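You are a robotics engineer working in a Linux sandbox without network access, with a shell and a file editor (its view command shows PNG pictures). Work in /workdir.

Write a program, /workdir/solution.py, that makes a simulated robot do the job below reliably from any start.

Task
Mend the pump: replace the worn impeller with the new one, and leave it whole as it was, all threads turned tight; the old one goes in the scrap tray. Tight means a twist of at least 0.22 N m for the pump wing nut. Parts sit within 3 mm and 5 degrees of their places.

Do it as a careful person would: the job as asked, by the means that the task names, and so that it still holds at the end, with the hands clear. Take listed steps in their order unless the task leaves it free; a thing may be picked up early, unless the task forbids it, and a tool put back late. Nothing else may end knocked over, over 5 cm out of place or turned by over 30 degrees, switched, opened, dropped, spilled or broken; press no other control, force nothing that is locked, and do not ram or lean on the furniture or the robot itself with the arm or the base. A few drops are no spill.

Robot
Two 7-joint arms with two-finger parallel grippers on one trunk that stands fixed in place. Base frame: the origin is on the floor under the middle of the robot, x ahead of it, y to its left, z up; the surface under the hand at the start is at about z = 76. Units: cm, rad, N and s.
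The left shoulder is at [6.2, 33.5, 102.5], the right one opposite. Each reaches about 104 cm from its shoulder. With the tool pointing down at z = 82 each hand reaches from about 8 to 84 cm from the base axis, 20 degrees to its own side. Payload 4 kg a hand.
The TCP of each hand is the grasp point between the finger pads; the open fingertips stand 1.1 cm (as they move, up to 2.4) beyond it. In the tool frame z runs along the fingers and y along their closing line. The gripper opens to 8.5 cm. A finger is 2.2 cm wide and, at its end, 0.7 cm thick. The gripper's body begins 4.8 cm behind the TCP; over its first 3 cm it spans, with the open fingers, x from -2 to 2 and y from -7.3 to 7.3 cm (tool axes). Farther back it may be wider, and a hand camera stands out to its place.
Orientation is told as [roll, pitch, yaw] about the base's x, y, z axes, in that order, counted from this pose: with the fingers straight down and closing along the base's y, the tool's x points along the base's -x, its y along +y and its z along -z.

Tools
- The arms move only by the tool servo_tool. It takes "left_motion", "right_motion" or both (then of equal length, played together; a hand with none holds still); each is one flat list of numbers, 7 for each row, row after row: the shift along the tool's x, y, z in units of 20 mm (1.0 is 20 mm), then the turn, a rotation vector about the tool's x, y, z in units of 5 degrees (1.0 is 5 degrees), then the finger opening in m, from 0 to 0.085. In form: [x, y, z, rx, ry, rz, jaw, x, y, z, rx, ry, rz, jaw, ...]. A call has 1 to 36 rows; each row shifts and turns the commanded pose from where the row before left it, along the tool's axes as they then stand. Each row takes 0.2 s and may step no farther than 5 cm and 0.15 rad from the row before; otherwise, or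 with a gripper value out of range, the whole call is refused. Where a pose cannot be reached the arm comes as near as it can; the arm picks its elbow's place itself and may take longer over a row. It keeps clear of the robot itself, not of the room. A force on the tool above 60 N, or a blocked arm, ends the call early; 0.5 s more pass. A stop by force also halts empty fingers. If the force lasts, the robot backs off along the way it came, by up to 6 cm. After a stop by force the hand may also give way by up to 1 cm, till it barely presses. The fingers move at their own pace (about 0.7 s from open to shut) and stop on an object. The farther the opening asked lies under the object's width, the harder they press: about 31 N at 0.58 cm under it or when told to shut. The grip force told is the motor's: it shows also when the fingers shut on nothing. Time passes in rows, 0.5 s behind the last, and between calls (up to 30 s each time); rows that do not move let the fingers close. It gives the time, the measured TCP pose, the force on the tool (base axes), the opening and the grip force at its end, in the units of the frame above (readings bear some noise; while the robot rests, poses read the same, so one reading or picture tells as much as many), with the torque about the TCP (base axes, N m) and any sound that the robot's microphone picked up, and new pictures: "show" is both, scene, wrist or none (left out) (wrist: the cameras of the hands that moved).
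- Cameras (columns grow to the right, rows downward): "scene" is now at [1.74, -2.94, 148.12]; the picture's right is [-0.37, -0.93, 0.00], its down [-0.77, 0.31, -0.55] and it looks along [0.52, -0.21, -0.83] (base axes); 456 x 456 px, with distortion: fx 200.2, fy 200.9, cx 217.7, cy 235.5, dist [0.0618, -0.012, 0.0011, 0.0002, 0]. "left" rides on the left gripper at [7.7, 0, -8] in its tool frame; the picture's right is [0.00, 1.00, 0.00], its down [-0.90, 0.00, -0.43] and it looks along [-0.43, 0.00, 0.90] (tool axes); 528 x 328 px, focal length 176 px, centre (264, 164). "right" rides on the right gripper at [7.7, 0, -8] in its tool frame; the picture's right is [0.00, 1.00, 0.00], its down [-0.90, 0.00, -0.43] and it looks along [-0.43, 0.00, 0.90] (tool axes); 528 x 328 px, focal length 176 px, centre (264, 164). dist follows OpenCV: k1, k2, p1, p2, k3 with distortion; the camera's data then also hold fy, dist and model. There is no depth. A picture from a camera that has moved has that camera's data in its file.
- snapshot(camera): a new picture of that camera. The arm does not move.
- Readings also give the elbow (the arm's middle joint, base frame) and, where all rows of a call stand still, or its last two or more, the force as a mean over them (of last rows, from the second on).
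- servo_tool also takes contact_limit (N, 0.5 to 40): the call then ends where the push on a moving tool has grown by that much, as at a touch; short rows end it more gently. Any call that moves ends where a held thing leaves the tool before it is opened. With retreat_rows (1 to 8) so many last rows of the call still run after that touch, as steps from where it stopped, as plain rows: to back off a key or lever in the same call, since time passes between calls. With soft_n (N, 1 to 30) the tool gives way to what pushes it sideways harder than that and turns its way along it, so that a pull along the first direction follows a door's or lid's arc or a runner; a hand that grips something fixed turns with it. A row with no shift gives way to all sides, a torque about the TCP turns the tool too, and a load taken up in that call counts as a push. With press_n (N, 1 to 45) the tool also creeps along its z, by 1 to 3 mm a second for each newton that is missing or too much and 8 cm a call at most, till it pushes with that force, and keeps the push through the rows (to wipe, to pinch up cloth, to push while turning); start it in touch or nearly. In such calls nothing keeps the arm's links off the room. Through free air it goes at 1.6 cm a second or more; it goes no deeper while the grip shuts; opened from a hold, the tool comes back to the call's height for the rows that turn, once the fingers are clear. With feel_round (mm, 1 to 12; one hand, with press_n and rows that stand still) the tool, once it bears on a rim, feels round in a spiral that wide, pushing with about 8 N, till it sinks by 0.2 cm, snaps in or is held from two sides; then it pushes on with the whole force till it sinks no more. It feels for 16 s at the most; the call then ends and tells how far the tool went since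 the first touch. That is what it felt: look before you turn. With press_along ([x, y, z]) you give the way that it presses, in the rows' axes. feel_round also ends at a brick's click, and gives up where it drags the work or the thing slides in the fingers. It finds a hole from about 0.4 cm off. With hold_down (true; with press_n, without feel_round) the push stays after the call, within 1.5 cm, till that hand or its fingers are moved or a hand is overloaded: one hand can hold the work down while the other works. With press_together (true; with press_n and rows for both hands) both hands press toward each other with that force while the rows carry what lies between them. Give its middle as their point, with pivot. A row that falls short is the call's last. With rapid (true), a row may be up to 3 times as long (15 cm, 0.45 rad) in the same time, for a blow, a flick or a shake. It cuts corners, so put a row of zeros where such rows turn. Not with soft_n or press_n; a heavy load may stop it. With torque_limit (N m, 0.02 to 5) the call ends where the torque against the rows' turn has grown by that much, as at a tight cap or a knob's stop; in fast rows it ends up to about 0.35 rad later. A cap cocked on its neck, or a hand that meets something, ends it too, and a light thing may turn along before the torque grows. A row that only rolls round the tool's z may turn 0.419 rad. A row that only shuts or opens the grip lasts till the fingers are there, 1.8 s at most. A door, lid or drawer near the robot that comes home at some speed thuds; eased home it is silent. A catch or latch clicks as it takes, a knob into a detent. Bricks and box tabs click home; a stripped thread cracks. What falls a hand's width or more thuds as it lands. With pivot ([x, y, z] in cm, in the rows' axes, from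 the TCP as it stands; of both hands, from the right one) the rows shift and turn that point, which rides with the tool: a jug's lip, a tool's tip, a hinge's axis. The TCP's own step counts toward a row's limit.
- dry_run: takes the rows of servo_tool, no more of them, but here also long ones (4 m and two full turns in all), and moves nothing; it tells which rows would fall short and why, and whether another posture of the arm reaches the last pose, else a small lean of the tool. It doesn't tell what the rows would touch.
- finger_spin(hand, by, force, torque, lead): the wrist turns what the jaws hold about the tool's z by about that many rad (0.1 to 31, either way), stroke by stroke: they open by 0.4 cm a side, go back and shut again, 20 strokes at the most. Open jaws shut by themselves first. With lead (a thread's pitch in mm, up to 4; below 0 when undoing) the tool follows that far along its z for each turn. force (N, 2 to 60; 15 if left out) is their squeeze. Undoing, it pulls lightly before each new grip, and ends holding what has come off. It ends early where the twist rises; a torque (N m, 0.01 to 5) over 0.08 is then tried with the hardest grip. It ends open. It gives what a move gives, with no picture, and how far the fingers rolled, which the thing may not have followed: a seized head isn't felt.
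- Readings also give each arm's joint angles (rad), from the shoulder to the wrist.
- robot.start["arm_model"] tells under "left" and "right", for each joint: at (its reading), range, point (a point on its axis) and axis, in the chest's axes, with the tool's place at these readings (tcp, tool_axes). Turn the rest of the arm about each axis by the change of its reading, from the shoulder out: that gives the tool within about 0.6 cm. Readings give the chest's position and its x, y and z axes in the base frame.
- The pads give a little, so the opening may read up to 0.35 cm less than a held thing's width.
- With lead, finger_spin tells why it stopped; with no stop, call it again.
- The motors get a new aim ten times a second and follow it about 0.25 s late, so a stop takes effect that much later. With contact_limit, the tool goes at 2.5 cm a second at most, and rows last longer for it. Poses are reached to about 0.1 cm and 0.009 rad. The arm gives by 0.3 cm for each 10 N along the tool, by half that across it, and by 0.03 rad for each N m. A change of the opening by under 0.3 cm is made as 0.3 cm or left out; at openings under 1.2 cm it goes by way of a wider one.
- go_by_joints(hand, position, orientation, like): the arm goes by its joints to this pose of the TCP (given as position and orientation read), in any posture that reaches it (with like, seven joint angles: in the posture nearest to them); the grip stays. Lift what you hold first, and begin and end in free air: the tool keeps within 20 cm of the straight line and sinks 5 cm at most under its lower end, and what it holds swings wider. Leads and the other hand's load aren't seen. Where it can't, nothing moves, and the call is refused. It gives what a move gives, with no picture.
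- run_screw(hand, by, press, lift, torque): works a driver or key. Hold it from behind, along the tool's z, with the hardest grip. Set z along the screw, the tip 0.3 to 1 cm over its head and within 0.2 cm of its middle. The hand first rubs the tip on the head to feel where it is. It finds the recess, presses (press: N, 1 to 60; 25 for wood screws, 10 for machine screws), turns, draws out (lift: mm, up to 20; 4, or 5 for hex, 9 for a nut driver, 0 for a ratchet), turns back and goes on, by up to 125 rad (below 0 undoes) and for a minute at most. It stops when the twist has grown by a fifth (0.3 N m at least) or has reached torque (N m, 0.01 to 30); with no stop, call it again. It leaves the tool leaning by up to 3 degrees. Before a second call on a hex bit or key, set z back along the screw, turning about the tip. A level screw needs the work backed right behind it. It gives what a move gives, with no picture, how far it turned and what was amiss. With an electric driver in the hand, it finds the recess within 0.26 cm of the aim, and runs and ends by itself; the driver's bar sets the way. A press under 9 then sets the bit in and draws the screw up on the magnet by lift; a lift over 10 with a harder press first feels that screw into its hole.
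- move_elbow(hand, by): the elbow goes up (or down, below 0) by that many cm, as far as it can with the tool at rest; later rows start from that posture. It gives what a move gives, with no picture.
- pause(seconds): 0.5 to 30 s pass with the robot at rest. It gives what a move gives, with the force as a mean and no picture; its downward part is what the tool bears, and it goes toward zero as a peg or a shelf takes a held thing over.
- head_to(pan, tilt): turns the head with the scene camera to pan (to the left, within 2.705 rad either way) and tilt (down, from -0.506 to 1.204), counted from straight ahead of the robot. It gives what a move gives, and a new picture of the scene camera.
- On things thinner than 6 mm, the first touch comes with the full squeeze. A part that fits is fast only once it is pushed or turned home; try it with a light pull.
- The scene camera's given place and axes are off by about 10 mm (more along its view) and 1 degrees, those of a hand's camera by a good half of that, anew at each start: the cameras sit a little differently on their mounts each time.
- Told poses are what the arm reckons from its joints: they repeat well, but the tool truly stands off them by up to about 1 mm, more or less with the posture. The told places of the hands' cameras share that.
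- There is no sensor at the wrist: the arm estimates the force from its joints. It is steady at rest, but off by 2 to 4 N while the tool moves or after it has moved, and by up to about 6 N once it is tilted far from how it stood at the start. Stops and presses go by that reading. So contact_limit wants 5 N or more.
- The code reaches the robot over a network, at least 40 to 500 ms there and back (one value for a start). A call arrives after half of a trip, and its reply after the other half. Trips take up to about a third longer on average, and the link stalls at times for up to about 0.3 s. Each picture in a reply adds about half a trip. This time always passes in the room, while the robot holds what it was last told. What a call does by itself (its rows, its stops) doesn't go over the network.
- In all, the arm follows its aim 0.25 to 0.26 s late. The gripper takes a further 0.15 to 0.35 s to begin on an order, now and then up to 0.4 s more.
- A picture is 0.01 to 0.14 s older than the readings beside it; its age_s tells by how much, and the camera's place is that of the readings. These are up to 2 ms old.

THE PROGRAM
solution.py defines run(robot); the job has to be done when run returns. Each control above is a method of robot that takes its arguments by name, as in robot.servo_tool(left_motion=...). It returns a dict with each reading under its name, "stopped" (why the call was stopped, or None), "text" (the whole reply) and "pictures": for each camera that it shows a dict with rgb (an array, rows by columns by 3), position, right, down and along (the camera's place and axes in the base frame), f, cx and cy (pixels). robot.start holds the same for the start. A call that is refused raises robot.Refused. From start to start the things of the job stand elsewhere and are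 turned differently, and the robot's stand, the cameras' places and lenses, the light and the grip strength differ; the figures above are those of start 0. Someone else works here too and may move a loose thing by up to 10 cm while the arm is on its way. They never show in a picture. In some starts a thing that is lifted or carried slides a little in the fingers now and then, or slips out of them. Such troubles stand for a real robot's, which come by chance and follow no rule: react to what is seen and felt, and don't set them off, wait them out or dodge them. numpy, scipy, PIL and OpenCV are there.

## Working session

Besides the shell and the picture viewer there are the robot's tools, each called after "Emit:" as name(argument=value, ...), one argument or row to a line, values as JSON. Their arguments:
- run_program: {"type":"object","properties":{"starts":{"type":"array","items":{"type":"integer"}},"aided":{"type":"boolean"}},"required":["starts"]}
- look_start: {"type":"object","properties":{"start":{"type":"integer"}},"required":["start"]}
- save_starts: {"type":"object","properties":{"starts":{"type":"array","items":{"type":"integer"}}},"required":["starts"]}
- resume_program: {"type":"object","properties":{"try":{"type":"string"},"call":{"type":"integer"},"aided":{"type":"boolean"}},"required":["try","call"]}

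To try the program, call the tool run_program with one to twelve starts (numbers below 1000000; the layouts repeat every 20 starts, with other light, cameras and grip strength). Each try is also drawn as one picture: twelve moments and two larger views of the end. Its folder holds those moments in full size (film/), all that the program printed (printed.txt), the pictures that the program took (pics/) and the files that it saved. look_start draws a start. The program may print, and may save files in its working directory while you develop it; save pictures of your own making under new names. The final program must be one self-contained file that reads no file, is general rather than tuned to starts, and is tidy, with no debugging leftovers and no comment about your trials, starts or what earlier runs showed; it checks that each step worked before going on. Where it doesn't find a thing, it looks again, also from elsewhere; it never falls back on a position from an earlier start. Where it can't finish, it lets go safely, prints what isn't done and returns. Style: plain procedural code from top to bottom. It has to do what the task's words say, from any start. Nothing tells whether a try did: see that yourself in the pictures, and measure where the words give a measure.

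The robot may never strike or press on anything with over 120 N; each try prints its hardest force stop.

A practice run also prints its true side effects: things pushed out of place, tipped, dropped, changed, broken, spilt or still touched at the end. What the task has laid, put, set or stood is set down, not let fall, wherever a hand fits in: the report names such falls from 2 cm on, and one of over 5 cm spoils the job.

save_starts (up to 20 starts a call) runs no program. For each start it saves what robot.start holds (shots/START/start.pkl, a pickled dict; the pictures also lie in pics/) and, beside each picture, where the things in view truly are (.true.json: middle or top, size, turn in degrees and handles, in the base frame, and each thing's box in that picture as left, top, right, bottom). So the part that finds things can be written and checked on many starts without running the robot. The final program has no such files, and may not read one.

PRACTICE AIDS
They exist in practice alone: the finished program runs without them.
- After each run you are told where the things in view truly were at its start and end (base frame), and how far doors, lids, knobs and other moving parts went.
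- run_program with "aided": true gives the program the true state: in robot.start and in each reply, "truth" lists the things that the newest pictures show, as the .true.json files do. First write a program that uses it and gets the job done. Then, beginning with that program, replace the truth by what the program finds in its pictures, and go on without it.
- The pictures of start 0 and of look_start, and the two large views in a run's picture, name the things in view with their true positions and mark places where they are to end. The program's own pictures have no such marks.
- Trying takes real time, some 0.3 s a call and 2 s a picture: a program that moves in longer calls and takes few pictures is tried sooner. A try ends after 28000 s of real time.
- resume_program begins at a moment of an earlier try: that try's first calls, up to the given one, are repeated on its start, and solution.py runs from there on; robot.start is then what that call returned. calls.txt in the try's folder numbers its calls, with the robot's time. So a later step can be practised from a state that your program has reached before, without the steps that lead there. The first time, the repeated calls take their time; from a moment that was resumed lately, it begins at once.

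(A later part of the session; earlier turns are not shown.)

```bash
cd /workdir; wc -l src/*.py solution.py; cat dev/build.sh; cat src/a_head.py
```

```text
   188 src/a_head.py
   276 src/b_see.py
   171 src/c_move.py
   642 src/d_job.py
    32 src/z_dev.py
  1309 solution.py
  2618 total
cd /workdir; cat src/a_head.py src/b_see.py src/c_move.py src/d_job.py src/z_dev.py > solution.py; python3 -m pyflakes solution.py 2>/dev/null || python3 -m py_compile solution.py
"""Mend the pump with the right arm: take off the wing nuts and the cover, swap the impeller,
and close the pump again. Parts are found by fitting their edges to the hand camera's pictures.

Lengths are in cm and angles in rad. A pose is a pair (position, rotation matrix); a part's own
frame has its origin in the middle of its foot and z up.
"""
from contextlib import suppress

import cv2
import numpy as np
from scipy.ndimage import map_coordinates
from scipy.optimize import least_squares
from scipy.spatial.transform import Rotation

PI = np.pi
UP = np.array([0.0, 0.0, 1.0])
DOWN = np.diag([-1.0, 1.0, -1.0])       # the tool's axes when it points down at yaw 0
CAMERA = np.array([7.68, 0.0, -8.0])    # the hand camera's told place in the tool frame
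FINGERTIP = 2.45                        # how far the nearly shut fingers reach beyond the TCP
BENCH = 76.0

# The pump, with heights counted from the bench.
SEAT = 11.3                             # the impeller's foot
RIM = 13.5                              # the cover's foot
PLATE = 14.0                            # a tight nut's foot
STUD_TOP = 14.8
BOSS_TOP = 16.1                         # the top of the cover's strainer
STUD = 6.8                              # from the pump's axis to each stud

state = {}


class Trouble(Exception):
    """The job cannot go on."""


class Mishap(Exception):
    """A step went wrong and has to be begun again."""


# ---------------------------------------------------------------- geometry

def spin(angle):
    return Rotation.from_rotvec([0, 0, angle]).as_matrix()


def turn(vector):
    return Rotation.from_rotvec(vector).as_matrix()


def wrap(angle, period, middle=0.0):
    """The angle, changed by whole periods to lie nearest to middle."""
    return middle + (angle - middle + period / 2) % period - period / 2


def yaw_of(pose):
    return np.arctan2(pose[1][1, 0], pose[1][0, 0])


def tilt_of(pose):
    return np.arccos(np.clip(pose[1][2, 2], -1, 1))


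def apart(a, b):
    """The level distance between two points."""
    return np.hypot(a[0] - b[0], a[1] - b[1])


def standing(point, z, yaw=0.0):
    return np.array([point[0], point[1], z]), spin(yaw)


def chain(a, b):
    return a[0] + a[1] @ b[0], a[1] @ b[1]


def inverse(pose):
    return -pose[1].T @ pose[0], pose[1].T


def place(pose, points):
    return points @ pose[1].T + pose[0]


def raised(pose, by):
    return pose[0] + by * UP, pose[1]


# ---------------------------------------------------------------- the parts' shapes
# An edge point is [x, y, z, outward normal (3), z of the outline where its wall faces the
# camera]; the last is NaN where the outline is then of no use.

def arc(centre, radius, count, start=0.0, end=2 * PI, facing=None):
    angle = start + (np.arange(count) + 0.5) / count * (end - start)
    out = np.c_[np.cos(angle), np.sin(angle), 0 * angle]
    return np.c_[centre + radius * out, out, np.full(count, centre[2] if facing is None else facing)]


def eared_disc(z):
    half = [arc([0, 0, z], 6.19, 30, 0.22, PI - 0.22, np.nan),
            arc([STUD, 0, z], 1.08, 18, -1.7, 1.7, np.nan)]
    half = np.concatenate(half)
    return np.concatenate([half, half * [-1, -1, 1, -1, -1, 1, 1]])


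def strainer_holes():
    return np.concatenate([arc(spin(2 * PI * k / count) @ [radius, 0, 2.6], 0.17, 6)
                           for radius, count in ((0.8, 6), (1.7, 12)) for k in range(count)])


def impeller_edges(disc):
    radius = np.linspace(1.5, 3.35, 9)
    edges = [arc([0, 0, 2.8], 1.11, 24), disc]
    for vane in range(6):
        angle = vane * PI / 3 - 0.572 + 0.375 * (radius - 2.3)
        out = np.c_[np.cos(angle), np.sin(angle), 0 * angle]
        across = np.cross(UP, out) - 0.375 * radius[:, None] * out
        across /= np.linalg.norm(across, axis=1)[:, None]
        for side in (across, -across):
            edges.append(np.c_[radius[:, None] * out + 1.5 * UP + 0.155 * side, side, 1.5 + 0 * radius])
    return np.concatenate(edges)


def tray_edges():
    along = np.linspace(-0.8, 0.8, 14)
    half = ([[6.5 * a, 5.25, 2.2, 0, 1, 0, 0] for a in along]
            + [[6.5, 5.25 * a, 2.2, 1, 0, 0, 0] for a in along])
    return np.concatenate([half, np.array(half) * [-1, -1, 1, -1, -1, 1, 1]])


def nut_solids():
    """The corners of the nut's convex pieces: the hub and the two wings."""
    hub = np.concatenate([arc([0, 0, z], 0.68, 20)[:, :3] for z in (0, 0.85)])
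    profile = [(0.5, 0.1), (1.35, 0.62), (1.72, 1.3), (1.56, 1.72), (1.22, 1.78), (0.5, 0.85)]
    wing = np.array([[x, y, z] for x, z in profile for y in (-0.18, 0.18)])
    return [hub, wing, wing * [-1, 1, 1]]


# shade: mixes of red, green and blue, in the least of which the part stands out;
# middle and radius: its blob in a picture; period: its symmetry;
# bulk: the radius and height of what the hand must keep clear of;
# grip: the TCP's height over its foot; across: the hand's yaw on it;
# opening and width: the jaws before and after they shut on it;
# slack: its play in yaw on the pump; perches: the heights at which it may lie on the pump;
# good: the share of its edges that has to agree with a picture, if not the usual one.
COVER = dict(name='cover', edges=np.r_[eared_disc(0.5), strainer_holes()], outline=eared_disc(0.5),
             shade=[(-0.4, -0.3, -0.3)], middle=0.5, radius=6.2, period=PI, bulk=(2.75, 2.6),
             grip=3.1, across=PI / 2, opening=6.9, width=5.45, slack=0.15, perches=(RIM, STUD_TOP))
HOUSING = dict(name='pump', edges=eared_disc(0.0), shade=[(-1.0, 0.5, 0.0)],
               middle=0.0, radius=6.2, period=PI)
NEW = dict(name='new impeller', edges=impeller_edges(arc([0, 0, 0.4], 3.61, 42, facing=0.0)),
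           shade=[(-0.3, 0.3, 1.0)],
           middle=0.8, radius=3.6, period=PI / 3, bulk=(3.6, 2.5),
           grip=4.15, across=0.0, opening=3.6, width=2.2, slack=0.8, perches=(SEAT, RIM))
WORN = dict(NEW, name='worn impeller', edges=impeller_edges(arc([0, 0, 0.3], 3.61, 42) * [1, 1, 1, -1, -1, 1, 1]),
            shade=[(1.4, 0.3, 0.0)], blob=[(-0.6, 0.0, 0.0), (0.8, -1.6, 0.0)], opening=4.2)
TRAY = dict(name='scrap tray', edges=tray_edges(), shade=[(1.0, -1.2, 0.2)],
            middle=1.5, radius=5.8, period=PI, bulk=(6.5, 2.2))
NUTS = [dict(name=name, side=side, solids=nut_solids(), middle=0.8, radius=0.9, period=PI, bulk=(1.75, 1.8),
             grip=2.62, across=0.0, opening=3.0, width=1.3, perches=(PLATE, BOSS_TOP), good=0.4)
        for name, side in (('first wing nut', 1), ('second wing nut', -1))]

PARTS = (*NUTS, COVER, NEW, WORN, TRAY)

# The ways in which a nut can lie: upright, on its side and on its wing tips.
NUT_RESTS = [turn([tilt, 0, 0]) for tilt in (0.0, 2.06, PI)]


def is_nut(part):
    return 'side' in part


def middle_of(part, pose):
    return place(pose, part['middle'] * UP)


def lowest(part, pose):
    """The height of the part's lowest point."""
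    points = np.concatenate(part['solids']) if is_nut(part) else arc([0, 0, 0], part['radius'], 16)[:, :3]
    return place(pose, points)[:, 2].min()


def lying(part, point, level, axes):
    """The pose with these axes in which the part rests on that level, its middle over the point."""
    pose = point - axes @ (part['middle'] * UP), axes
    return raised(pose, level - lowest(part, pose))
```

```bash
cd /workdir; cat src/b_see.py; cat src/c_move.py
```

```text
# ---------------------------------------------------------------- seeing

def tool_pose(reading):
    angles = Rotation.from_euler('xyz', reading['right_orientation'])
    return np.array(reading['right_position'], float), angles.as_matrix() @ DOWN


def view_of(reading):
    """The hand camera's picture in a reply, with all that is needed to measure in it."""
    picture = reading['pictures']['right']
    tool = tool_pose(reading)
    axes = Rotation.from_matrix(np.c_[picture['right'], picture['down'], picture['along']])
    return dict(rgb=picture['rgb'].astype(np.float32), tool=tool, jaw=reading['right_width'],
                camera=(tool[0] + tool[1] @ CAMERA, axes.as_matrix()), focus=picture['f'],
                centre=np.array([picture['cx'], picture['cy']]), held=state.get('held'))


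def camera_pose(view, mount=None):
    mount = state['mount'] if mount is None else mount
    return chain(view['camera'], (mount[:3], turn(mount[3:])))


def project(view, points, mount=None):
    position, axes = camera_pose(view, mount)
    seen = (points - position) @ axes
    return seen[..., :2] / np.maximum(seen[..., 2:], 0.5) * view['focus'] + view['centre']


def pixel_size(view, point):
    return np.linalg.norm(camera_pose(view)[0] - point) / view['focus']


def sample(image, pixels):
    return map_coordinates(image, [pixels[..., 1], pixels[..., 0]], order=1, mode='nearest')


def yellowness(rgb):
    red, green, blue = rgb[..., 0], rgb[..., 1], rgb[..., 2]
    return 200 * (green - blue - np.maximum(0, red - 2 * green)) / (green + blue + 14)


def shaded(view, part, blur):
    """A grey picture in which the part is brighter than what lies round it."""
    rgb = cv2.GaussianBlur(view['rgb'], (0, 0), blur)
    if is_nut(part):
        return np.maximum(yellowness(rgb), 0.7 * state['wood'])
    return (rgb @ np.float32(part['shade']).T).min(axis=-1)


def is_brass(view, points):
    """Whether the picture is clearly yellower at these points than the bench is."""
    return np.median(sample(shaded(view, NUTS[0], 0.5), project(view, points))) > 1.35 * state['wood']


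def in_sight(view, points):
    """Which points lie in the picture and are not hidden by the fingers or by what they hold."""
    pixels = project(view, points)
    seen = np.all((pixels > 3) & (pixels < np.array(view['rgb'].shape[1::-1]) - 4), axis=-1)
    eye = place(inverse(view['tool']), camera_pose(view)[0])
    ray = place(inverse(view['tool']), points) - eye
    for x in np.linspace(-1.2, 1.2, 5):
        share = (x - eye[0]) / np.minimum(ray[..., 0], -1e-6)
        y, z = abs(eye[1] + share * ray[..., 1]), eye[2] + share * ray[..., 2]
        beside = y - view['jaw'] / 2
        finger = (beside > -0.12) & (beside < 2.5 - 0.55 * z) & (z < FINGERTIP + 0.12)
        seen &= ~((share < 1) & (finger | (z < -4)))
    if view['held']:
        depth = view['held']['grip']
        passing = eye + ray * ((depth - eye[2]) / np.maximum(ray[..., 2:], 1e-6))
        behind = np.hypot(passing[..., 0], passing[..., 1]) < view['held']['radius'] + 0.4
        seen &= ~(behind & (eye[2] + ray[..., 2] > depth + 1.5))
    return seen


def silhouette(view, solids, pose):
    """Points on the outline of convex pieces, and the outline's normals in the picture."""
    hulls, points, normals, owners = [], [], [], []
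    for number, corners in enumerate(solids):
        pixels = project(view, place(pose, corners))
        order = cv2.convexHull(pixels.astype(np.float32), returnPoints=False)[:, 0]
        side = np.roll(pixels[order], -1, axis=0) - pixels[order]
        out = np.c_[side[:, 1], -side[:, 0]] / (np.linalg.norm(side, axis=1)[:, None] + 1e-9)
        hulls.append((out, (out * pixels[order]).sum(1)))
        for a, b, normal in zip(corners[order], corners[np.roll(order, -1)], out):
            count = max(1, round(np.linalg.norm(b - a) / 0.16))
            points += [a + (b - a) * (k + 0.5) / count for k in range(count)]
            normals += [normal] * count
            owners += [number] * count
    points, normals, owners = np.array(points), np.array(normals), np.array(owners)
    pixels = project(view, place(pose, points))
    free = np.ones(len(points), bool)
    for number, (out, offset) in enumerate(hulls):
        free &= (owners == number) | ((pixels @ out.T - offset).max(1) > 0.5)
    return points[free], normals[free]


def contour(view, part, pose):
    """The part's edge points, in its own frame, and their outward normals in the picture."""
    if is_nut(part):
        return silhouette(view, part['solids'], pose)
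    edges = part['edges']
    eye = place(inverse(pose), camera_pose(view)[0])
    points, out = edges[:, :3].copy(), edges[:, 3:6]
    facing = ((eye - points) * out).sum(1) > 0
    points[facing, 2] = edges[facing, 6]
    useful = np.isfinite(points[:, 2])
    points, out = points[useful], out[useful]
    pixels, along, outside = (project(view, place(pose, points + 0.01 * step))
                              for step in (0, np.cross(UP, out), out))
    normals = (along - pixels)[:, ::-1] * [1, -1]
    normals *= np.sign((normals * (outside - pixels)).sum(1))[:, None]
    return points, normals / (np.linalg.norm(normals, axis=1)[:, None] + 1e-9)


def match_edges(view, part, pose, reach):
    """For each edge point in sight, the edge in the picture within reach pixels of it.

    Gives the points, the pixels found, the normals, and whether each edge is a clear one.
    """
    points, normals = contour(view, part, pose)
    seen = in_sight(view, place(pose, points))
    points, normals = points[seen], normals[seen]
    pixels = project(view, place(pose, points))
    steps = np.arange(-reach - 1.5, reach + 1.51, 0.5)
    profile = sample(shaded(view, part, 0.6), pixels[:, None] + steps[:, None] * normals[:, None])
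    drop, steps = profile[:, :-2] - profile[:, 2:], steps[1:-1]
    best = 1 + np.argmax((drop * np.exp(-0.5 * (steps / reach) ** 2))[:, 1:-1], axis=1)
    before, peak, after = (drop[np.arange(len(best)), best + k] for k in (-1, 0, 1))
    fine = np.clip(0.5 * (before - after) / np.minimum(before - 2 * peak + after, -1e-6), -1, 1)
    return points, pixels + (steps[best] + 0.5 * fine)[:, None] * normals, normals, peak > 2.5


def misfit(view, pose, matches, mount=None):
    points, pixels, normals, clear = matches
    return ((project(view, place(pose, points), mount) - pixels) * normals).sum(1)[clear]


def rough(part):
    """The part without its fine details, which mislead a fit that is still far off."""
    return dict(part, edges=part['outline']) if 'outline' in part else part


def refine(view, part, pose, give):
    """Fit the part's edges to the picture; gives the pose and the share of edges that agree.

    give tells how far the pose may be off: three shifts and three turns, in the tool's axes.
    """
    axes, give = view['tool'][1], np.array(give)

    def moved(change):
        return pose[0] + axes @ change[:3], turn(axes @ change[3:]) @ pose[1]

    change = np.zeros(6)
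    for reach in (5, 3, 2, 1.5, 1.5):
        matches = match_edges(view, rough(part) if reach > 2 else part, moved(change), reach)
        if matches[3].sum() < 16:
            return pose, 0.0
        for _ in range(4):
            errors = misfit(view, moved(change), matches)
            slope = np.array([misfit(view, moved(change + 1e-4 * step), matches) - errors
                              for step in np.eye(6)]).T / 1e-4
            weighted = slope.T / (1 + (errors / (reach / 4)) ** 2)
            change -= np.linalg.solve(weighted @ slope + np.diag(give ** -2.0),
                                      weighted @ errors + change / give ** 2)
    pose = moved(change)
    matches = match_edges(view, part, pose, 2.5)
    agreeing = np.sum(abs(misfit(view, pose, matches)) < max(0.8, 0.085 / pixel_size(view, pose[0])))
    return pose, agreeing / max(40, len(matches[0]), 0.5 * len(contour(view, part, pose)[0]))


def sweep(view, part, pose, span, swing):
    """The best of all poses up to span cm aside of this one and up to swing rad round from it."""
    pixel = pixel_size(view, pose[0])
    step = max(1.5 * pixel, span / 10)
    image = shaded(view, part, 0.6 * step / pixel)
    slopes = [cv2.Sobel(image, -1, *order) * step / pixel / 8 for order in ((1, 0), (0, 1))]
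    line = step * np.arange(-np.ceil(span / step), np.ceil(span / step) + 1)
    shifts = np.array([[x, y, 0] for x in line for y in line])
    count = 2 * int(np.ceil(swing * max(part['radius'], 1.7) / step / 2)) + 1
    best = (-np.inf, pose)
    for angle in swing * (np.arange(count) * 2 + 1 - count) / count:
        turned = lying(part, middle_of(part, pose), lowest(part, pose), spin(angle) @ pose[1])
        points, normals = contour(view, rough(part), turned)
        points = place(turned, points) + shifts[:, None]
        pixels = project(view, points)
        drop = -sum(sample(slope, pixels) * normal for slope, normal in zip(slopes, normals.T))
        seen = in_sight(view, points)
        scores = (seen * drop / (abs(drop) + 8)).sum(1) / (seen.sum(1) + 0.2 * len(normals))
        if scores.max() > best[0]:
            best = scores.max(), (turned[0] + shifts[scores.argmax()], turned[1])
    return best[1]


def level_grid(centre, half, step):
    line = np.arange(-half, half + step / 2, step)
    return centre + np.stack(np.meshgrid(line, line, [0.0]), axis=-1)[:, :, 0]


def blobs(view, part, centre, span, count=6):
    """The points up to span cm from centre that look most like the part's middle, by size and colour."""
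    radius = part['radius']
    step = min(0.5, radius / 4)
    grid = level_grid(centre, span + 2 * radius, step)
    seen = in_sight(view, grid).astype(np.float32)
    image = shaded(view, dict(part, shade=part['blob']) if 'blob' in part else part, 0.7)
    image = sample(image, project(view, grid)) * seen

    def mean(mask):
        mask = mask.astype(np.float32) / mask.sum()
        share = cv2.filter2D(seen, -1, mask)
        return np.where(share > 0.4, cv2.filter2D(image, -1, mask) / (share + 1e-6), np.nan)

    x, y = level_grid(np.zeros(3), 2 * radius, step).T[:2] / radius
    distance = np.hypot(x, y)
    ring = (distance > 1.15) & (distance < 1.15 + 1 / max(radius, 1.2))
    brightest = np.fmax.reduce([mean(ring & (side > 0.7 * distance)) for side in (x, y, -x, -y)])
    score = np.nan_to_num(mean(distance < 0.9) - (mean(ring) + brightest) / 2)
    score[np.linalg.norm(grid - centre, axis=-1) > span] = 0
    found = []
    while len(found) < count and score.max() > 10:
        found.append(grid.reshape(-1, 3)[score.argmax()])
        score[np.linalg.norm(grid - found[-1], axis=-1) < max(radius, 2)] = 0
    return found


# How far off a guess may be: for a part on level ground, before the camera is calibrated,
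# for a part that may lie askew, and for a part or a nut in the fingers.
LEVEL = (2, 2, 0.08, 0.004, 0.004, 1)
UNSURE = (2, 2, 2, 0.02, 0.02, 1)
ASKEW = (2, 2, 2, 0.2, 0.2, 1)
HELD = (0.5, 0.1, 0.3, 0.02, 0.06, 0.3)
HELD_NUT = (0.5, 0.01, 0.01, 0.01, 0.04, 0.1)
GOOD = 0.5                                   # the share of agreeing edges that tells a true fit


def fit(view, part, guess, span, swing, give=LEVEL):
    return refine(view, part, sweep(view, part, guess, span, swing), give)


def doubt_about(view, nut, pose):
    """What speaks against a nut's fit: its colour, an unlikely way to lie, or being the other nut."""
    inside = np.concatenate([(corners + corners.mean(0)) / 2 for corners in nut['solids']])
    middle, level = middle_of(nut, pose), lowest(nut, pose) - BENCH
    on_boss = apart(middle, state['pump'][0]) < 2.8
    if not is_brass(view, place(pose, inside)) or on_boss != (level > PLATE + 1):
        return np.inf
    other, = (state['at'][other['name']] for other in NUTS if other is not nut)
    pixels = project(view, middle_of(nut, other)) - project(view, middle)
    if np.linalg.norm(pixels) * pixel_size(view, middle) < 1.5:
        return np.inf if other[0][2] > BENCH + RIM else 0.25
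    return (0.4 if level > RIM else 0.15) * (tilt_of(pose) > 2.6)


def spot(view, part, guesses, span):
    """The part's pose up to span cm from a guessed one and on about the same level, or None."""
    gives = [LEVEL] if state['calibrated'] else [UNSURE]
    if state['calibrated'] and 'grip' in part and not is_nut(part):
        gives.append(ASKEW)
    trials = [(guess, 0.8, 0.15) for guess in guesses]
    for guess in guesses:
        for point in blobs(view, part, middle_of(part, guess), span):
            for axes in NUT_RESTS if is_nut(part) else [spin(yaw_of(guess))]:
                swing = part['period'] / 2 if abs(axes[2, 2]) > 0.9 else PI
                trials.append((lying(part, point, lowest(part, guess), axes), 0.4 + 0.4 * part['radius'], swing))
    best, merit = None, 0.0
    for start, shift, swing in trials:
        start = sweep(view, part, start, shift, swing)
        for give in gives:
            pose, quality = refine(view, part, start, give)
            doubt = doubt_about(view, part, pose) if is_nut(part) else 0.05 * (give is ASKEW)
            if quality > part.get('good', GOOD) and quality - doubt > merit + 0.05:
                best, merit = pose, quality - doubt
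        if merit > 0.8:
            break
    note('spot', view, part, best or guesses[0], merit)
    return best
# ---------------------------------------------------------------- moving
# The wrist serves hand yaws from about -5.4 to 0.2. Nuts are turned between LOW and HIGH.

MID_YAW = -2.6
HIGH = -1.2
LOW = HIGH - PI
CARRY = BENCH + 21.0                         # the TCP's height that clears the pump
FAR = 61.0                                   # beyond this x the upright hand gets near the wall's fittings


def tool():
    return tool_pose(state['reading'])


def hand_yaw(pose):
    axes = pose[1] @ DOWN
    return wrap(np.arctan2(axes[1, 0] - axes[0, 1], axes[0, 0] + axes[1, 1]), 2 * PI, MID_YAW)


def hand_at(point, z, yaw, lean=(0, 0, 0)):
    return np.array([point[0], point[1], z]), turn(lean) @ spin(yaw) @ DOWN


def pitched(yaw, pitch):
    """The tool's axes when it is swung about its closing line; a positive pitch lifts the camera."""
    return spin(yaw) @ turn([0, pitch, 0]) @ DOWN


def backed(hand, by):
    return hand[0] - by * hand[1][:, 2], hand[1]


def row(shift=(0, 0, 0), rotation=(0, 0, 0), jaw=None):
    jaw = state['jaw'] if jaw is None else jaw
    return [*(np.array(shift) / 2), *(np.array(rotation) / np.radians(5)), jaw / 100]


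def rows_between(start, end, step=4.0, jaw=None, swing=0.135):
    """Rows for a straight move, with the yaw kept within the wrist's range."""
    yaws = np.array([hand_yaw(start), hand_yaw(end)])
    leans = np.array([Rotation.from_matrix(pose[1] @ DOWN @ spin(-yaw)).as_rotvec()
                      for pose, yaw in zip((start, end), yaws)])
    turning = np.hypot(yaws[1] - yaws[0], np.linalg.norm(leans[1] - leans[0]))
    count = int(np.ceil(max(np.linalg.norm(end[0] - start[0]) / step, turning / swing, 1)))
    rows, last = [], start
    for share in np.arange(1, count + 1) / count:
        mix = np.array([1 - share, share])
        point = mix @ np.array([start[0], end[0]])
        pose = hand_at(point, point[2], mix @ yaws, mix @ leans)
        shift, rotation = chain(inverse(last), pose)
        rows.append(row(shift, Rotation.from_matrix(rotation).as_rotvec(), jaw))
        last = pose
    return rows


def roll_rows(angle, sink=0.0, jaw=None, step=0.4):
    """Rows that change the hand's yaw by angle, turning about the tool's axis."""
    count = int(np.ceil(abs(angle) / step)) or 1
    return [row((0, 0, sink / count), (0, 0, -angle / count), jaw)] * count


def motion(rows):
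    return [float(value) for values in rows for value in values]


def play(rows, look=False, **options):
    """Run rows on the right arm; tells whether a contact or torque limit ended them."""
    for first in range(0, len(rows), 36):
        part = rows[first:first + 36]
        show = 'wrist' if look and first + 36 >= len(rows) else 'none'
        reading = state['robot'].servo_tool(right_motion=motion(part), show=show, **options)
        state.update(reading=reading, jaw=part[-1][6] * 100)
        stopped = reading['stopped'] or ''
        if 'asked' in stopped:
            return True
        if stopped or 'out of reach' in reading['text']:
            raise Mishap(stopped or 'a pose was out of reach')
    return False


def go(*poses, step=4.0, jaw=None, **options):
    """Move through the poses, starting from where the tool is measured to be."""
    rows = []
    for start, end in zip((tool(),) + poses, poses):
        rows += rows_between(start, end, step, jaw)
    return play(rows, **options)


def above(pose):
    """The pose clear of the pump over this one: upright, unless the wall's fittings forbid it."""
    if pose[0][2] >= CARRY or pose[0][0] > FAR + 1:
        return raised(pose, max(0, CARRY - pose[0][2]))
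    return hand_at(pose[0], CARRY, hand_yaw(pose))


def route_to(pose):
    """The way that rises clear of the pump, crosses over, and ends at the pose or above it."""
    route = [above(tool()), above(pose)]
    for point, axes in list(route):
        if point[0] > FAR + 1:
            route.insert(-1, (np.r_[FAR, point[1:]], axes))
    return route


def travel(pose, jaw=None):
    go(*route_to(pose), jaw=jaw)


def in_reach(pose):
    """Whether the arm could travel over to the pose and come down to it."""
    poses = [tool(), *route_to(pose), pose]
    rows = [values for start, end in zip(poses, poses[1:]) for values in rows_between(start, end, 20, swing=0.5)]
    return 'short' not in state['robot'].dry_run(right_motion=motion(rows))['text']


def settle(pose):
    """Go to the pose and correct what is left, in free air."""
    for _ in range(4):
        go(pose)
        shift, rotation = chain(inverse(pose), tool())
        if np.hypot(*shift[:2]) < 0.035 and Rotation.from_matrix(rotation).magnitude() < 0.007:
            break


def sink(pose, jaw=None):
    """Go down to the pose, wary of what may be in the way; tells whether it got there."""
    for limit in (8, 12):
        if not go(pose, step=0.5, jaw=jaw, contact_limit=limit):
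            return True
    return tool()[0][2] < pose[0][2] + 0.25


def bear_down(pose):
    """Lower the held part until it bears; gives the height left over the pose where it should."""
    for limit in (5, 7):
        before = tool()[0][2]
        go(raised(pose, -0.45), step=0.2, contact_limit=limit)
        gap = tool()[0][2] - pose[0][2]
        if gap < 0.3 or before - tool()[0][2] < 0.15:
            break
    return gap


def set_jaw(opening):
    play([row(jaw=opening)] * 2)
    return state['reading']['right_width']


def look():
    play([row()], look=True)
    return view_of(state['reading'])


def ease_arm(point):
    """Take the posture with the elbow up that leaves the wrist its widest range of yaw."""
    try:
        state['reading'] = state['robot'].go_by_joints(
            hand='right', position=[float(value) for value in point],
            orientation=[0.0, 0.0, -PI / 2], like=[-0.1, 0.4, -0.4, 1.2, 0.15, 1.55, 1.2])
    except state['robot'].Refused:
        travel(hand_at(point, point[2], -PI / 2))


def park_left_hand():
    reading = state['reading']
    axes = Rotation.from_euler('xyz', reading['left_orientation']).as_matrix() @ DOWN
    shift = axes.T @ (np.array([38, 40, 112]) - reading['left_position'])
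    count = int(np.ceil(np.linalg.norm(shift) / 4)) or 1
    state['reading'] = state['robot'].servo_tool(left_motion=motion([row(shift / count, jaw=8.5)] * count))
```

```bash
cd /workdir; sed -n 1,420p src/d_job.py
```

```text
# ---------------------------------------------------------------- finding things

def look_down(point, z, yaw):
    """A view of the point from above; with a part in the hand, from beside it."""
    if state['held']:
        point = point - spin(yaw) @ DOWN @ [CAMERA[0] + 1, 0, 0]
    travel(hand_at([min(point[0], FAR), point[1]], z, yaw))
    return look()


def find(part, guess, yaw, z=CARRY + 1):
    """The part's pose on the guess's level: it is looked for round the guess, then all over the bench."""
    lookouts = [(guess[0], z, yaw, 13), (guess[0], z + 10, -PI / 2, 18)]
    for side in (-PI / 2, -3 * PI / 2):
        for y in sorted((-48, -30, -12, 6), key=lambda y: abs(y - guess[0][1])):
            lookouts.append((np.array([51, y, guess[0][2]]), z + 6, side, 26))
    for point, z, yaw, span in lookouts:
        pose = spot(look_down(point, z, yaw), part, [(point, guess[1])], span)
        if pose:
            return pose
    raise Trouble(f"the {part['name']} is nowhere to be seen")


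def on_pump(height, along=0.0):
    """The pose at that height over the bench, so far along the line of the studs."""
    return chain(state['pump'], (np.array([along, 0, height]), np.eye(3)))


def pump_yaw(side=0):
    """The hand's yaw across the line of the studs, or with the camera over the stud on that side."""
    return np.clip(yaw_of(state['pump']) - (1 + side) * PI / 2, -5.0, 0.0)


def find_pump(top, yaw, z=CARRY + 1):
    """Measure anew where the pump stands, by its top: the cover or the open housing."""
    for _ in range(3):
        guess = on_pump(RIM)
        pose = find(top, guess, yaw, z)
        state['pump'] = standing(pose[0], BENCH, wrap(yaw_of(pose), PI, yaw_of(guess)))
        if apart(pose[0], guess[0]) < 1.5:
            break
    return view_of(state['reading'])


def fit_mount(sightings, cover):
    """The camera's true seat on the hand and the cover's pose that best explain all views."""
    def errors(values):
        pose = standing(values[6:], values[8], values[9])
        return np.concatenate([misfit(view, pose, matches, values[:6]) for view, matches in sightings]
                              + [values[:6] / [0.5, 0.5, 1.2, 0.015, 0.015, 0.015],
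                                 [(values[8] - BENCH - RIM) / 0.02]])

    result = least_squares(errors, np.r_[state['mount'], cover[0], yaw_of(cover)], loss='soft_l1', f_scale=0.3)
    values = result.x
    return values[:6], standing(values[6:], values[8], values[9]), np.median(abs(result.fun))


def calibrate():
    """Find the pump, and learn from several views of its cover how the camera truly sits."""
    cover = standing([50, -22], BENCH + RIM)
    for _ in range(4):
        state['mount'] = np.zeros(6)
        for z in (CARRY + 11, CARRY + 5):
            seen = find(COVER, cover, -PI / 2, z)
            cover = standing(seen[0], BENCH + RIM, wrap(yaw_of(seen), PI, -PI / 2))
        sightings = []
        for x, y, z, yaw, lean in ((0, 0, 5, -PI / 2, 0), (-3, 3, 0, -0.3, 0), (3, 3, 0, -PI / 2, 0),
                                   (-4, -3, 0, -PI, 0), (0, -2, 1, -PI, 0.3), (0, 2, 1, -PI, -0.3),
                                   (-3, -3, 0, -3 * PI / 2, 0)):
            travel(hand_at(cover[0] + [x, y, 0], CARRY + z, yaw, (lean, 0, 0)))
            view = look()
            pose, quality = fit(view, COVER, cover, 1.2, 0.1, UNSURE)
            note('cal', view, COVER, pose, quality)
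            if quality > GOOD:
                sightings.append((view, match_edges(view, COVER, pose, 1.5)))
                state['mount'], cover, error = fit_mount(sightings, cover)
        if len(sightings) >= 5 and error < 0.35:
            state.update(calibrated=True, pump=standing(cover[0], BENCH, yaw_of(cover)))
            say('mount', state['mount'], error, len(sightings))
            return
    raise Trouble('the pump could not be measured')


def survey():
    """Note where all things are, and map where the bench round the pump is bare."""
    at = state['at']
    at.update({nut['name']: on_pump(PLATE, nut['side'] * STUD) for nut in NUTS})
    at.update({COVER['name']: on_pump(RIM), WORN['name']: on_pump(SEAT)})
    view = look_down(state['pump'][0] + [3, 0, 0], CARRY + 12, -0.1)
    grid = level_grid(state['pump'][0], 45, 0.5)
    red, green, blue = (sample(view['rgb'][..., k], project(view, grid)) + 1 for k in range(3))
    wood = (red > 1.05 * green) & (red < 1.65 * green) & (green > 1.2 * blue) & in_sight(view, grid)
    state['wood'] = np.median(sample(yellowness(view['rgb']), project(view, grid[wood])))
    wood = cv2.medianBlur(wood.astype(np.uint8), 5)
    state['bare'] = grid, 0.5 * cv2.distanceTransform(wood, cv2.DIST_L2, 5)
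    for part in (TRAY, NEW):
        at[part['name']] = spot(view, part, [state['pump']], 32) or find(part, state['pump'], -PI / 2)


def free_places(part):
    """Bare places for the part, near the hand and within easy reach, each with its cost."""
    grid, clearance = state['bare']
    for other in PARTS:
        if other is not part:
            distance = np.linalg.norm((grid - state['at'][other['name']][0])[..., :2], axis=-1)
            clearance = np.minimum(clearance, distance - other['radius'] - 1)
    from_pump, from_hand, from_shoulder = (np.linalg.norm((grid - point)[..., :2], axis=-1)
                                           for point in (state['pump'][0], tool()[0], SHOULDER))
    ahead = grid[..., 0] - state['pump'][0][0]
    faults = [part['radius'] + 3.5 - clearance, 15 + part['radius'] - from_pump,
              -9 - ahead, grid[..., 0] - (FAR - 4), from_shoulder - 63]
    cost = 0.3 * from_hand + 0.1 * abs(ahead + 2) + 6 * np.maximum(0, faults).sum(0)
    places = []
    for _ in range(30):
        places.append((cost.min(), grid.reshape(-1, 3)[cost.argmin()]))
        cost[np.linalg.norm(grid - places[-1][1], axis=-1) < 4] = np.inf
    return places


def may_be_on_pump(part):
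    point = state['at'][part['name']][0]
    return apart(point, state['pump'][0]) < 16 and point[2] > BENCH + SEAT - 2


def outer_yaw(point):
    """The hand's yaw that has the camera on the side of the point that faces away from the pump."""
    outward = point - state['pump'][0]
    return np.clip(wrap(np.arctan2(outward[1], outward[0]) - PI, 2 * PI, MID_YAW), -4.9, -0.1)


def spot_on_pump(part, yaw):
    view = look_down(state['pump'][0], CARRY + 1, yaw)
    pose = spot(view, part, [on_pump(height) for height in part['perches']], STUD if is_nut(part) else 12)
    return pose if pose and pose[0][2] > BENCH + SEAT - 2 else None


def locate(part):
    """Where the part now lies, on the pump or on the bench."""
    guess, pose = state['at'][part['name']], None
    if may_be_on_pump(part):
        pose = spot_on_pump(part, pump_yaw(-1)) or spot_on_pump(part, pump_yaw(1))
    if pose and is_nut(part):
        pose = spot_on_pump(part, outer_yaw(pose[0])) or pose
    pose = pose or find(part, lying(part, guess[0], BENCH, spin(yaw_of(guess))), outer_yaw(guess[0]))
    state['at'][part['name']] = pose
    return pose


# ---------------------------------------------------------------- handling parts
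# A hold is the pose of the held part in the tool's frame.

SHOULDER = np.array([6.2, -33.5, 102.5])
# The hand as balls in the tool's frame: x, y, z and radius. A finger's y counts from its pad.
FINGER = np.array([[-0.75, 0.35, 2.1, 0.45], [0, 0.35, 2.1, 0.45], [0.75, 0.35, 2.1, 0.45],
                   [0, 0.9, 0.3, 1.2], [0, 1.9, -2, 2.0]])
BODY = np.array([[0, 5, -5.5, 3.0], [0, -5, -5.5, 3.0], [0, 0, -10, 4.5], [0, 0, -15, 5.0],
                 [7.7, 0, -9, 3.5], [0, 0, -23, 6.0]])


def obstacles(part):
    """The pump and the other parts as upright cylinders: x, y and z of the top, and the radius."""
    pump = np.array([[0, 0, PLATE if is_nut(part) else SEAT + 1.5, 6.3], [1.5, 7.5, 12.5, 3.0],
                     [STUD, 0, STUD_TOP, 0.4], [-STUD, 0, STUD_TOP, 0.4],
                     [STUD, 0, RIM, 1.1], [-STUD, 0, RIM, 1.1]])
    cylinders = list(np.c_[place(state['pump'], pump[:, :3]), pump[:, 3]])
    for other in PARTS:
        if other is not part:
            pose, (radius, height) = state['at'][other['name']], other['bulk']
            cylinders.append([*middle_of(other, pose)[:2], lowest(other, pose) + height, radius])
    return np.array(cylinders)


def awkwardness(hand, opening, cylinders):
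    """A cost for how far the hand would cut into the cylinders or the bench's back, or overreach."""
    finger = FINGER + [0, opening / 2, 0, 0]
    balls = np.concatenate([finger, finger * [1, -1, 1, 1], BODY])
    centres = place(hand, balls[:, :3])
    offset = centres[:, None] - cylinders[:, :3]
    beside, over = np.hypot(offset[..., 0], offset[..., 1]) - cylinders[:, 3], offset[..., 2]
    distance = np.hypot(np.maximum(0, beside), np.maximum(0, over)) + np.minimum(0, np.maximum(beside, over))
    from_back = 0.8 * (FAR + 3 + 0.7 * (centres[:, 2] - BENCH) - centres[:, 0])
    stretch = np.linalg.norm(backed(hand, 39)[0] - SHOULDER) - 71
    return (15 * np.maximum(0, balls[:, 3] - distance.min(1)).sum()
            + 3 * np.maximum(0, balls[:, 3] - from_back).sum()
            + 2 * max(0, stretch) + 0.1 * abs(hand_yaw(hand) - MID_YAW))


def easiest(options):
    """Of options that begin with a cost and a pose of the hand, the cheapest that the arm can reach."""
    for option in sorted(options, key=lambda option: option[0]):
        if -5.1 < hand_yaw(option[1]) < 0.05 and in_reach(option[1]):
            return option[1:]
    raise Trouble('a part is out of reach')


def righting_pitch(hold):
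    """The pitch, as far as the bench allows it, at which the held part is upright."""
    return np.clip(np.arctan2(hold[1][0, 2], -hold[1][2, 2]), -0.52, 1.2)


def plan_grip(part, pose):
    """The hand's pose and opening for taking the part, and whether that is the plain, square grip.

    The hand leans or shifts where something is in its way. A nut that has tipped over is best
    taken by its wing tips, so that a swing of the hand stands it up again.
    """
    tipped = is_nut(part) and tilt_of(pose) > 0.5
    frame = standing(place(pose, 1.3 * UP), lowest(part, pose) - 0.33, yaw_of(pose)) if tipped else pose
    cylinders, options = obstacles(part), []
    for angle in part['across'] + np.arange(0, 2 * PI - 0.01, PI / 6 if is_nut(part) else part['period']):
        on_tips = abs(np.sin(angle)) * is_nut(part)
        opening = part['opening'] + min(1.8, 2.6 * on_tips + 0.8 * tipped)
        for pitch, shift in ((0, 0), (0, 0.6), (0, -0.6), (-0.25, 0.6), (0.25, -0.6), (-0.52, 0.8), (0.52, -0.8)):
            axes = pitched(angle, pitch)
            height = part['grip'] - FINGERTIP + (1.1 - abs(shift)) * abs(np.sin(pitch))
            hand = chain(frame, (height * UP - axes @ [shift, 0, FINGERTIP], axes))
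            cost = (awkwardness(hand, opening, cylinders) + awkwardness(backed(hand, 5), opening, cylinders)) / 2
            cost += 12 * sum(np.linalg.norm(hand[0] - point) < 2.5 and abs(hand[1][:, 1] @ line[:, 1]) > 0.93
                             for point, line in state['failed'])
            if tipped:
                hold = chain(inverse(hand), pose)
                left_over = tilt_of(chain((hand[0], pitched(0, righting_pitch(hold))), hold))
                cost += 9 * max(0.6, left_over) + 2 * abs(np.cos(angle))
            else:
                cost += 2 * on_tips
            plain = not tipped and shift == 0 and on_tips < 0.1
            options.append((cost + 2 * abs(pitch) + 0.5 * abs(shift), hand, opening, plain))
    return easiest(options)


def is_gripped(part):
    return part['width'] - 0.3 < state['reading']['right_width'] < part['width'] + 0.6


def check_grip(part):
    if not is_gripped(part):
        raise Mishap(f"the {part['name']} is not in the fingers")


def see_hold(part, hold):
    """Measure anew how the part sits in the fingers."""
    view = look()
    check_grip(part)
    pose, quality = refine(view, part, chain(view['tool'], hold), HELD_NUT) if is_nut(part) else fit(
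        view, part, chain(view['tool'], hold), 1.0, 0.25, HELD)
    note('held', view, part, pose, quality)
    return chain(inverse(view['tool']), pose) if quality > 0.35 else hold


def let_go(part, hold):
    """Open the fingers and rise straight off the part."""
    state['at'][part['name']] = chain(tool(), hold)
    state['held'] = None
    set_jaw(max(part['opening'], state['reading']['right_width'] + 1.4))
    go(raised(tool(), 4))


def approach(part):
    """Bring the open hand round the part, following it if it has moved; gives the hold and its kind."""
    pose = locate(part)
    hand, opening, plain = plan_grip(part, pose)
    for _ in range(4):
        travel(backed(hand, 4 if plain else 8), opening)
        if not (plain or sink(backed(hand, 8))) or not sink(backed(hand, 4)):
            break
        before = hand
        if not (is_nut(part) and may_be_on_pump(part)):
            pose = spot(look(), part, [pose], 3)
            if not pose:
                break
            state['at'][part['name']] = pose
            hand, opening, plain = plan_grip(part, pose)
        shift, rotation = chain(inverse(before), hand)
        if np.linalg.norm(shift) < 2 and Rotation.from_matrix(rotation).magnitude() < 0.3:
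            set_jaw(opening)
            settle(backed(hand, 4))
            if sink(hand) or (not plain and np.linalg.norm(tool()[0] - hand[0]) < 0.7):
                return chain(inverse(tool()), pose), plain
            break
        go(backed(tool(), 4))
    state['failed'].append(hand)
    raise Mishap(f"the fingers do not get round the {part['name']}")


def pick_up(part):
    """Lift the part from wherever it lies; gives the hold, and whether the grip is the plain one."""
    hold, plain = approach(part)
    if set_jaw(0) < 0.25 or (plain and not is_gripped(part)):
        state['failed'].append(tool())
        raise Mishap(f"the fingers missed the {part['name']}")
    state.update(held=part, hold=(hold[0] * [1, 0, 1], hold[1]))
    go(backed(tool(), 4 if plain else 8), step=1)
    return (see_hold(part, state['hold']) if plain else state['hold']), plain


def fetch(part):
    """Take the part in the plain grip, first setting it down where that is possible; gives the hold."""
    for _ in range(5):
        hold, plain = pick_up(part)
        if plain:
            return hold
        park(part, hold)
    raise Mishap(f"the {part['name']} cannot be taken upright")


def resting_hand(part, hold, axes, point, level):
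    """The hand's pose with these axes that sets the held part down on that level over the point."""
    pose = chain((np.zeros(3), axes), hold)
    corners = np.array([[-1.1, 0, FINGERTIP], [1.1, 0, FINGERTIP]]) @ axes[2]
    return np.r_[(point - pose[0])[:2], level - min(lowest(part, pose), *corners)], axes


def resting_options(part, hold, point, level, lean=0.0):
    """The poses of the hand, each with its cost, that set the held part down upright at the point."""
    cylinders = obstacles(part)
    hands = [resting_hand(part, hold, turn([0, -lean, 0]) @ pitched(yaw, righting_pitch(hold)), point, level)
             for yaw in (-0.05, -PI / 2, -PI, -3 * PI / 2)]
    return [(awkwardness(hand, part['opening'], cylinders), hand) for hand in hands]


def park(part, hold):
    """Stand the held part on a bare place of the bench."""
    options = [(cost + more, hand) for cost, point in free_places(part)
               for more, hand in resting_options(part, hold, point, BENCH)]
    for _ in range(4):
        hand, = easiest(options)
        travel(hand)
        if sink(raised(hand, 2)) and bear_down(hand) < 1.3:
            let_go(part, hold)
            return
        options = [option for option in options if apart(option[1][0], hand[0]) > part['radius'] + 4]
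    raise Trouble(f"there is no room for the {part['name']}")


def hand_for(part, hold, target, yaw):
    """The hand's pose, near this yaw, that puts the held part at the target."""
    hand = chain(target, inverse(hold))
    more = wrap(hand_yaw(hand), part['period'], yaw) - hand_yaw(hand)
    return chain((target[0], spin(more) @ target[1]), inverse(hold))


def seat(part, hold, height, hover):
    """Lower the held part onto the pump until it sits at that height, and let go of it."""
    nudges = [(0, 0, 0), (0, 0, 0), (1, 0, 0), (-1, 0, 0), (0, 1, 0), (0, -1, 0), (0, 0, 1), (0, 0, -1)]
    for attempt, (x, y, angle) in enumerate(nudges):
        if attempt in (2, 4, 6):
            find_pump(HOUSING, pump_yaw(), CARRY + 3)
        target = chain(on_pump(height), standing([0.12 * x, 0.12 * y], 0, 0.1 * angle * part['slack']))
        if attempt % 2 == 0:
            travel(hand_for(part, hold, target, pump_yaw()))
        if not sink(raised(hand_for(part, hold, target, pump_yaw()), hover)):
            break
        hold = see_hold(part, hold)
        hand = hand_for(part, hold, target, pump_yaw())
        settle(raised(hand, hover))
        gap = bear_down(hand)
        say('seat', part['name'], attempt, round(gap, 2))
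        if gap < 0.6:
            let_go(part, hold)
            return
        go(raised(tool(), hover - gap), step=1)
    raise Mishap(f"the {part['name']} does not go into its place")


def sits(part, height, top):
    """Whether the part is seen to sit squarely at that height on the pump."""
    view = find_pump(top, pump_yaw())
    pose, quality = fit(view, part, on_pump(height), 0.3, 0.15, (1, 1, 1, 0.05, 0.05, 1))
    note('sits', view, part, pose, quality)
    shift, rotation = chain(inverse(on_pump(height)), pose)
    return quality > GOOD and np.linalg.norm(shift) < 0.3 and Rotation.from_matrix(rotation).magnitude() < 0.06


def install(part, height, hover, top):
    """Put the part in its place on the pump, whose top then is the given one; tells whether it sits."""
    if not may_be_on_pump(part):
        find_pump(HOUSING, pump_yaw())
    seat(part, fetch(part), height, hover)
    return sits(part, height, top)


def free_hand():
    """Empty the hand, rise, and bring the arm back into its easy posture."""
    part = state['held']
    if part and set_jaw(0) > 0.25:
        go(backed(tool(), 2), step=1)
        park(part, state['hold'])
    elif part:
        state['at'][part['name']] = standing(tool()[0], tool()[0][2])
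        state['held'] = None
    if state['jaw'] == 0:
        set_jaw(min(state['reading']['right_width'] + 1.4, 8.5))
    if tool()[0][2] < CARRY - 1 or tool()[0][0] > FAR + 1:
        with suppress(Mishap):
            go(backed(tool(), 6))
        travel(hand_at(np.minimum(tool()[0], FAR), CARRY, hand_yaw(tool())))
    ease_arm(state['pump'][0] + [-5, -5, 28])
    set_jaw(8.5)


def until_done(step, *arguments):
    """Repeat a step until it has worked."""
    for _ in range(10):
        try:
            free_hand()
            if step(*arguments):
                return
        except Mishap as mishap:
            say('MISHAP', step.__name__, str(mishap)[:70], state['reading']['right_position'], state['reading']['right_width'])
            pass
    raise Trouble('a step failed again and again')


# ---------------------------------------------------------------- the nuts

CLEAR = 4.4                                  # the opening that passes round a nut's wings
TWIST = 0.42                                 # N m read at the wrist: safely above the 0.22 asked for


def nut_on_stud(nut):
```

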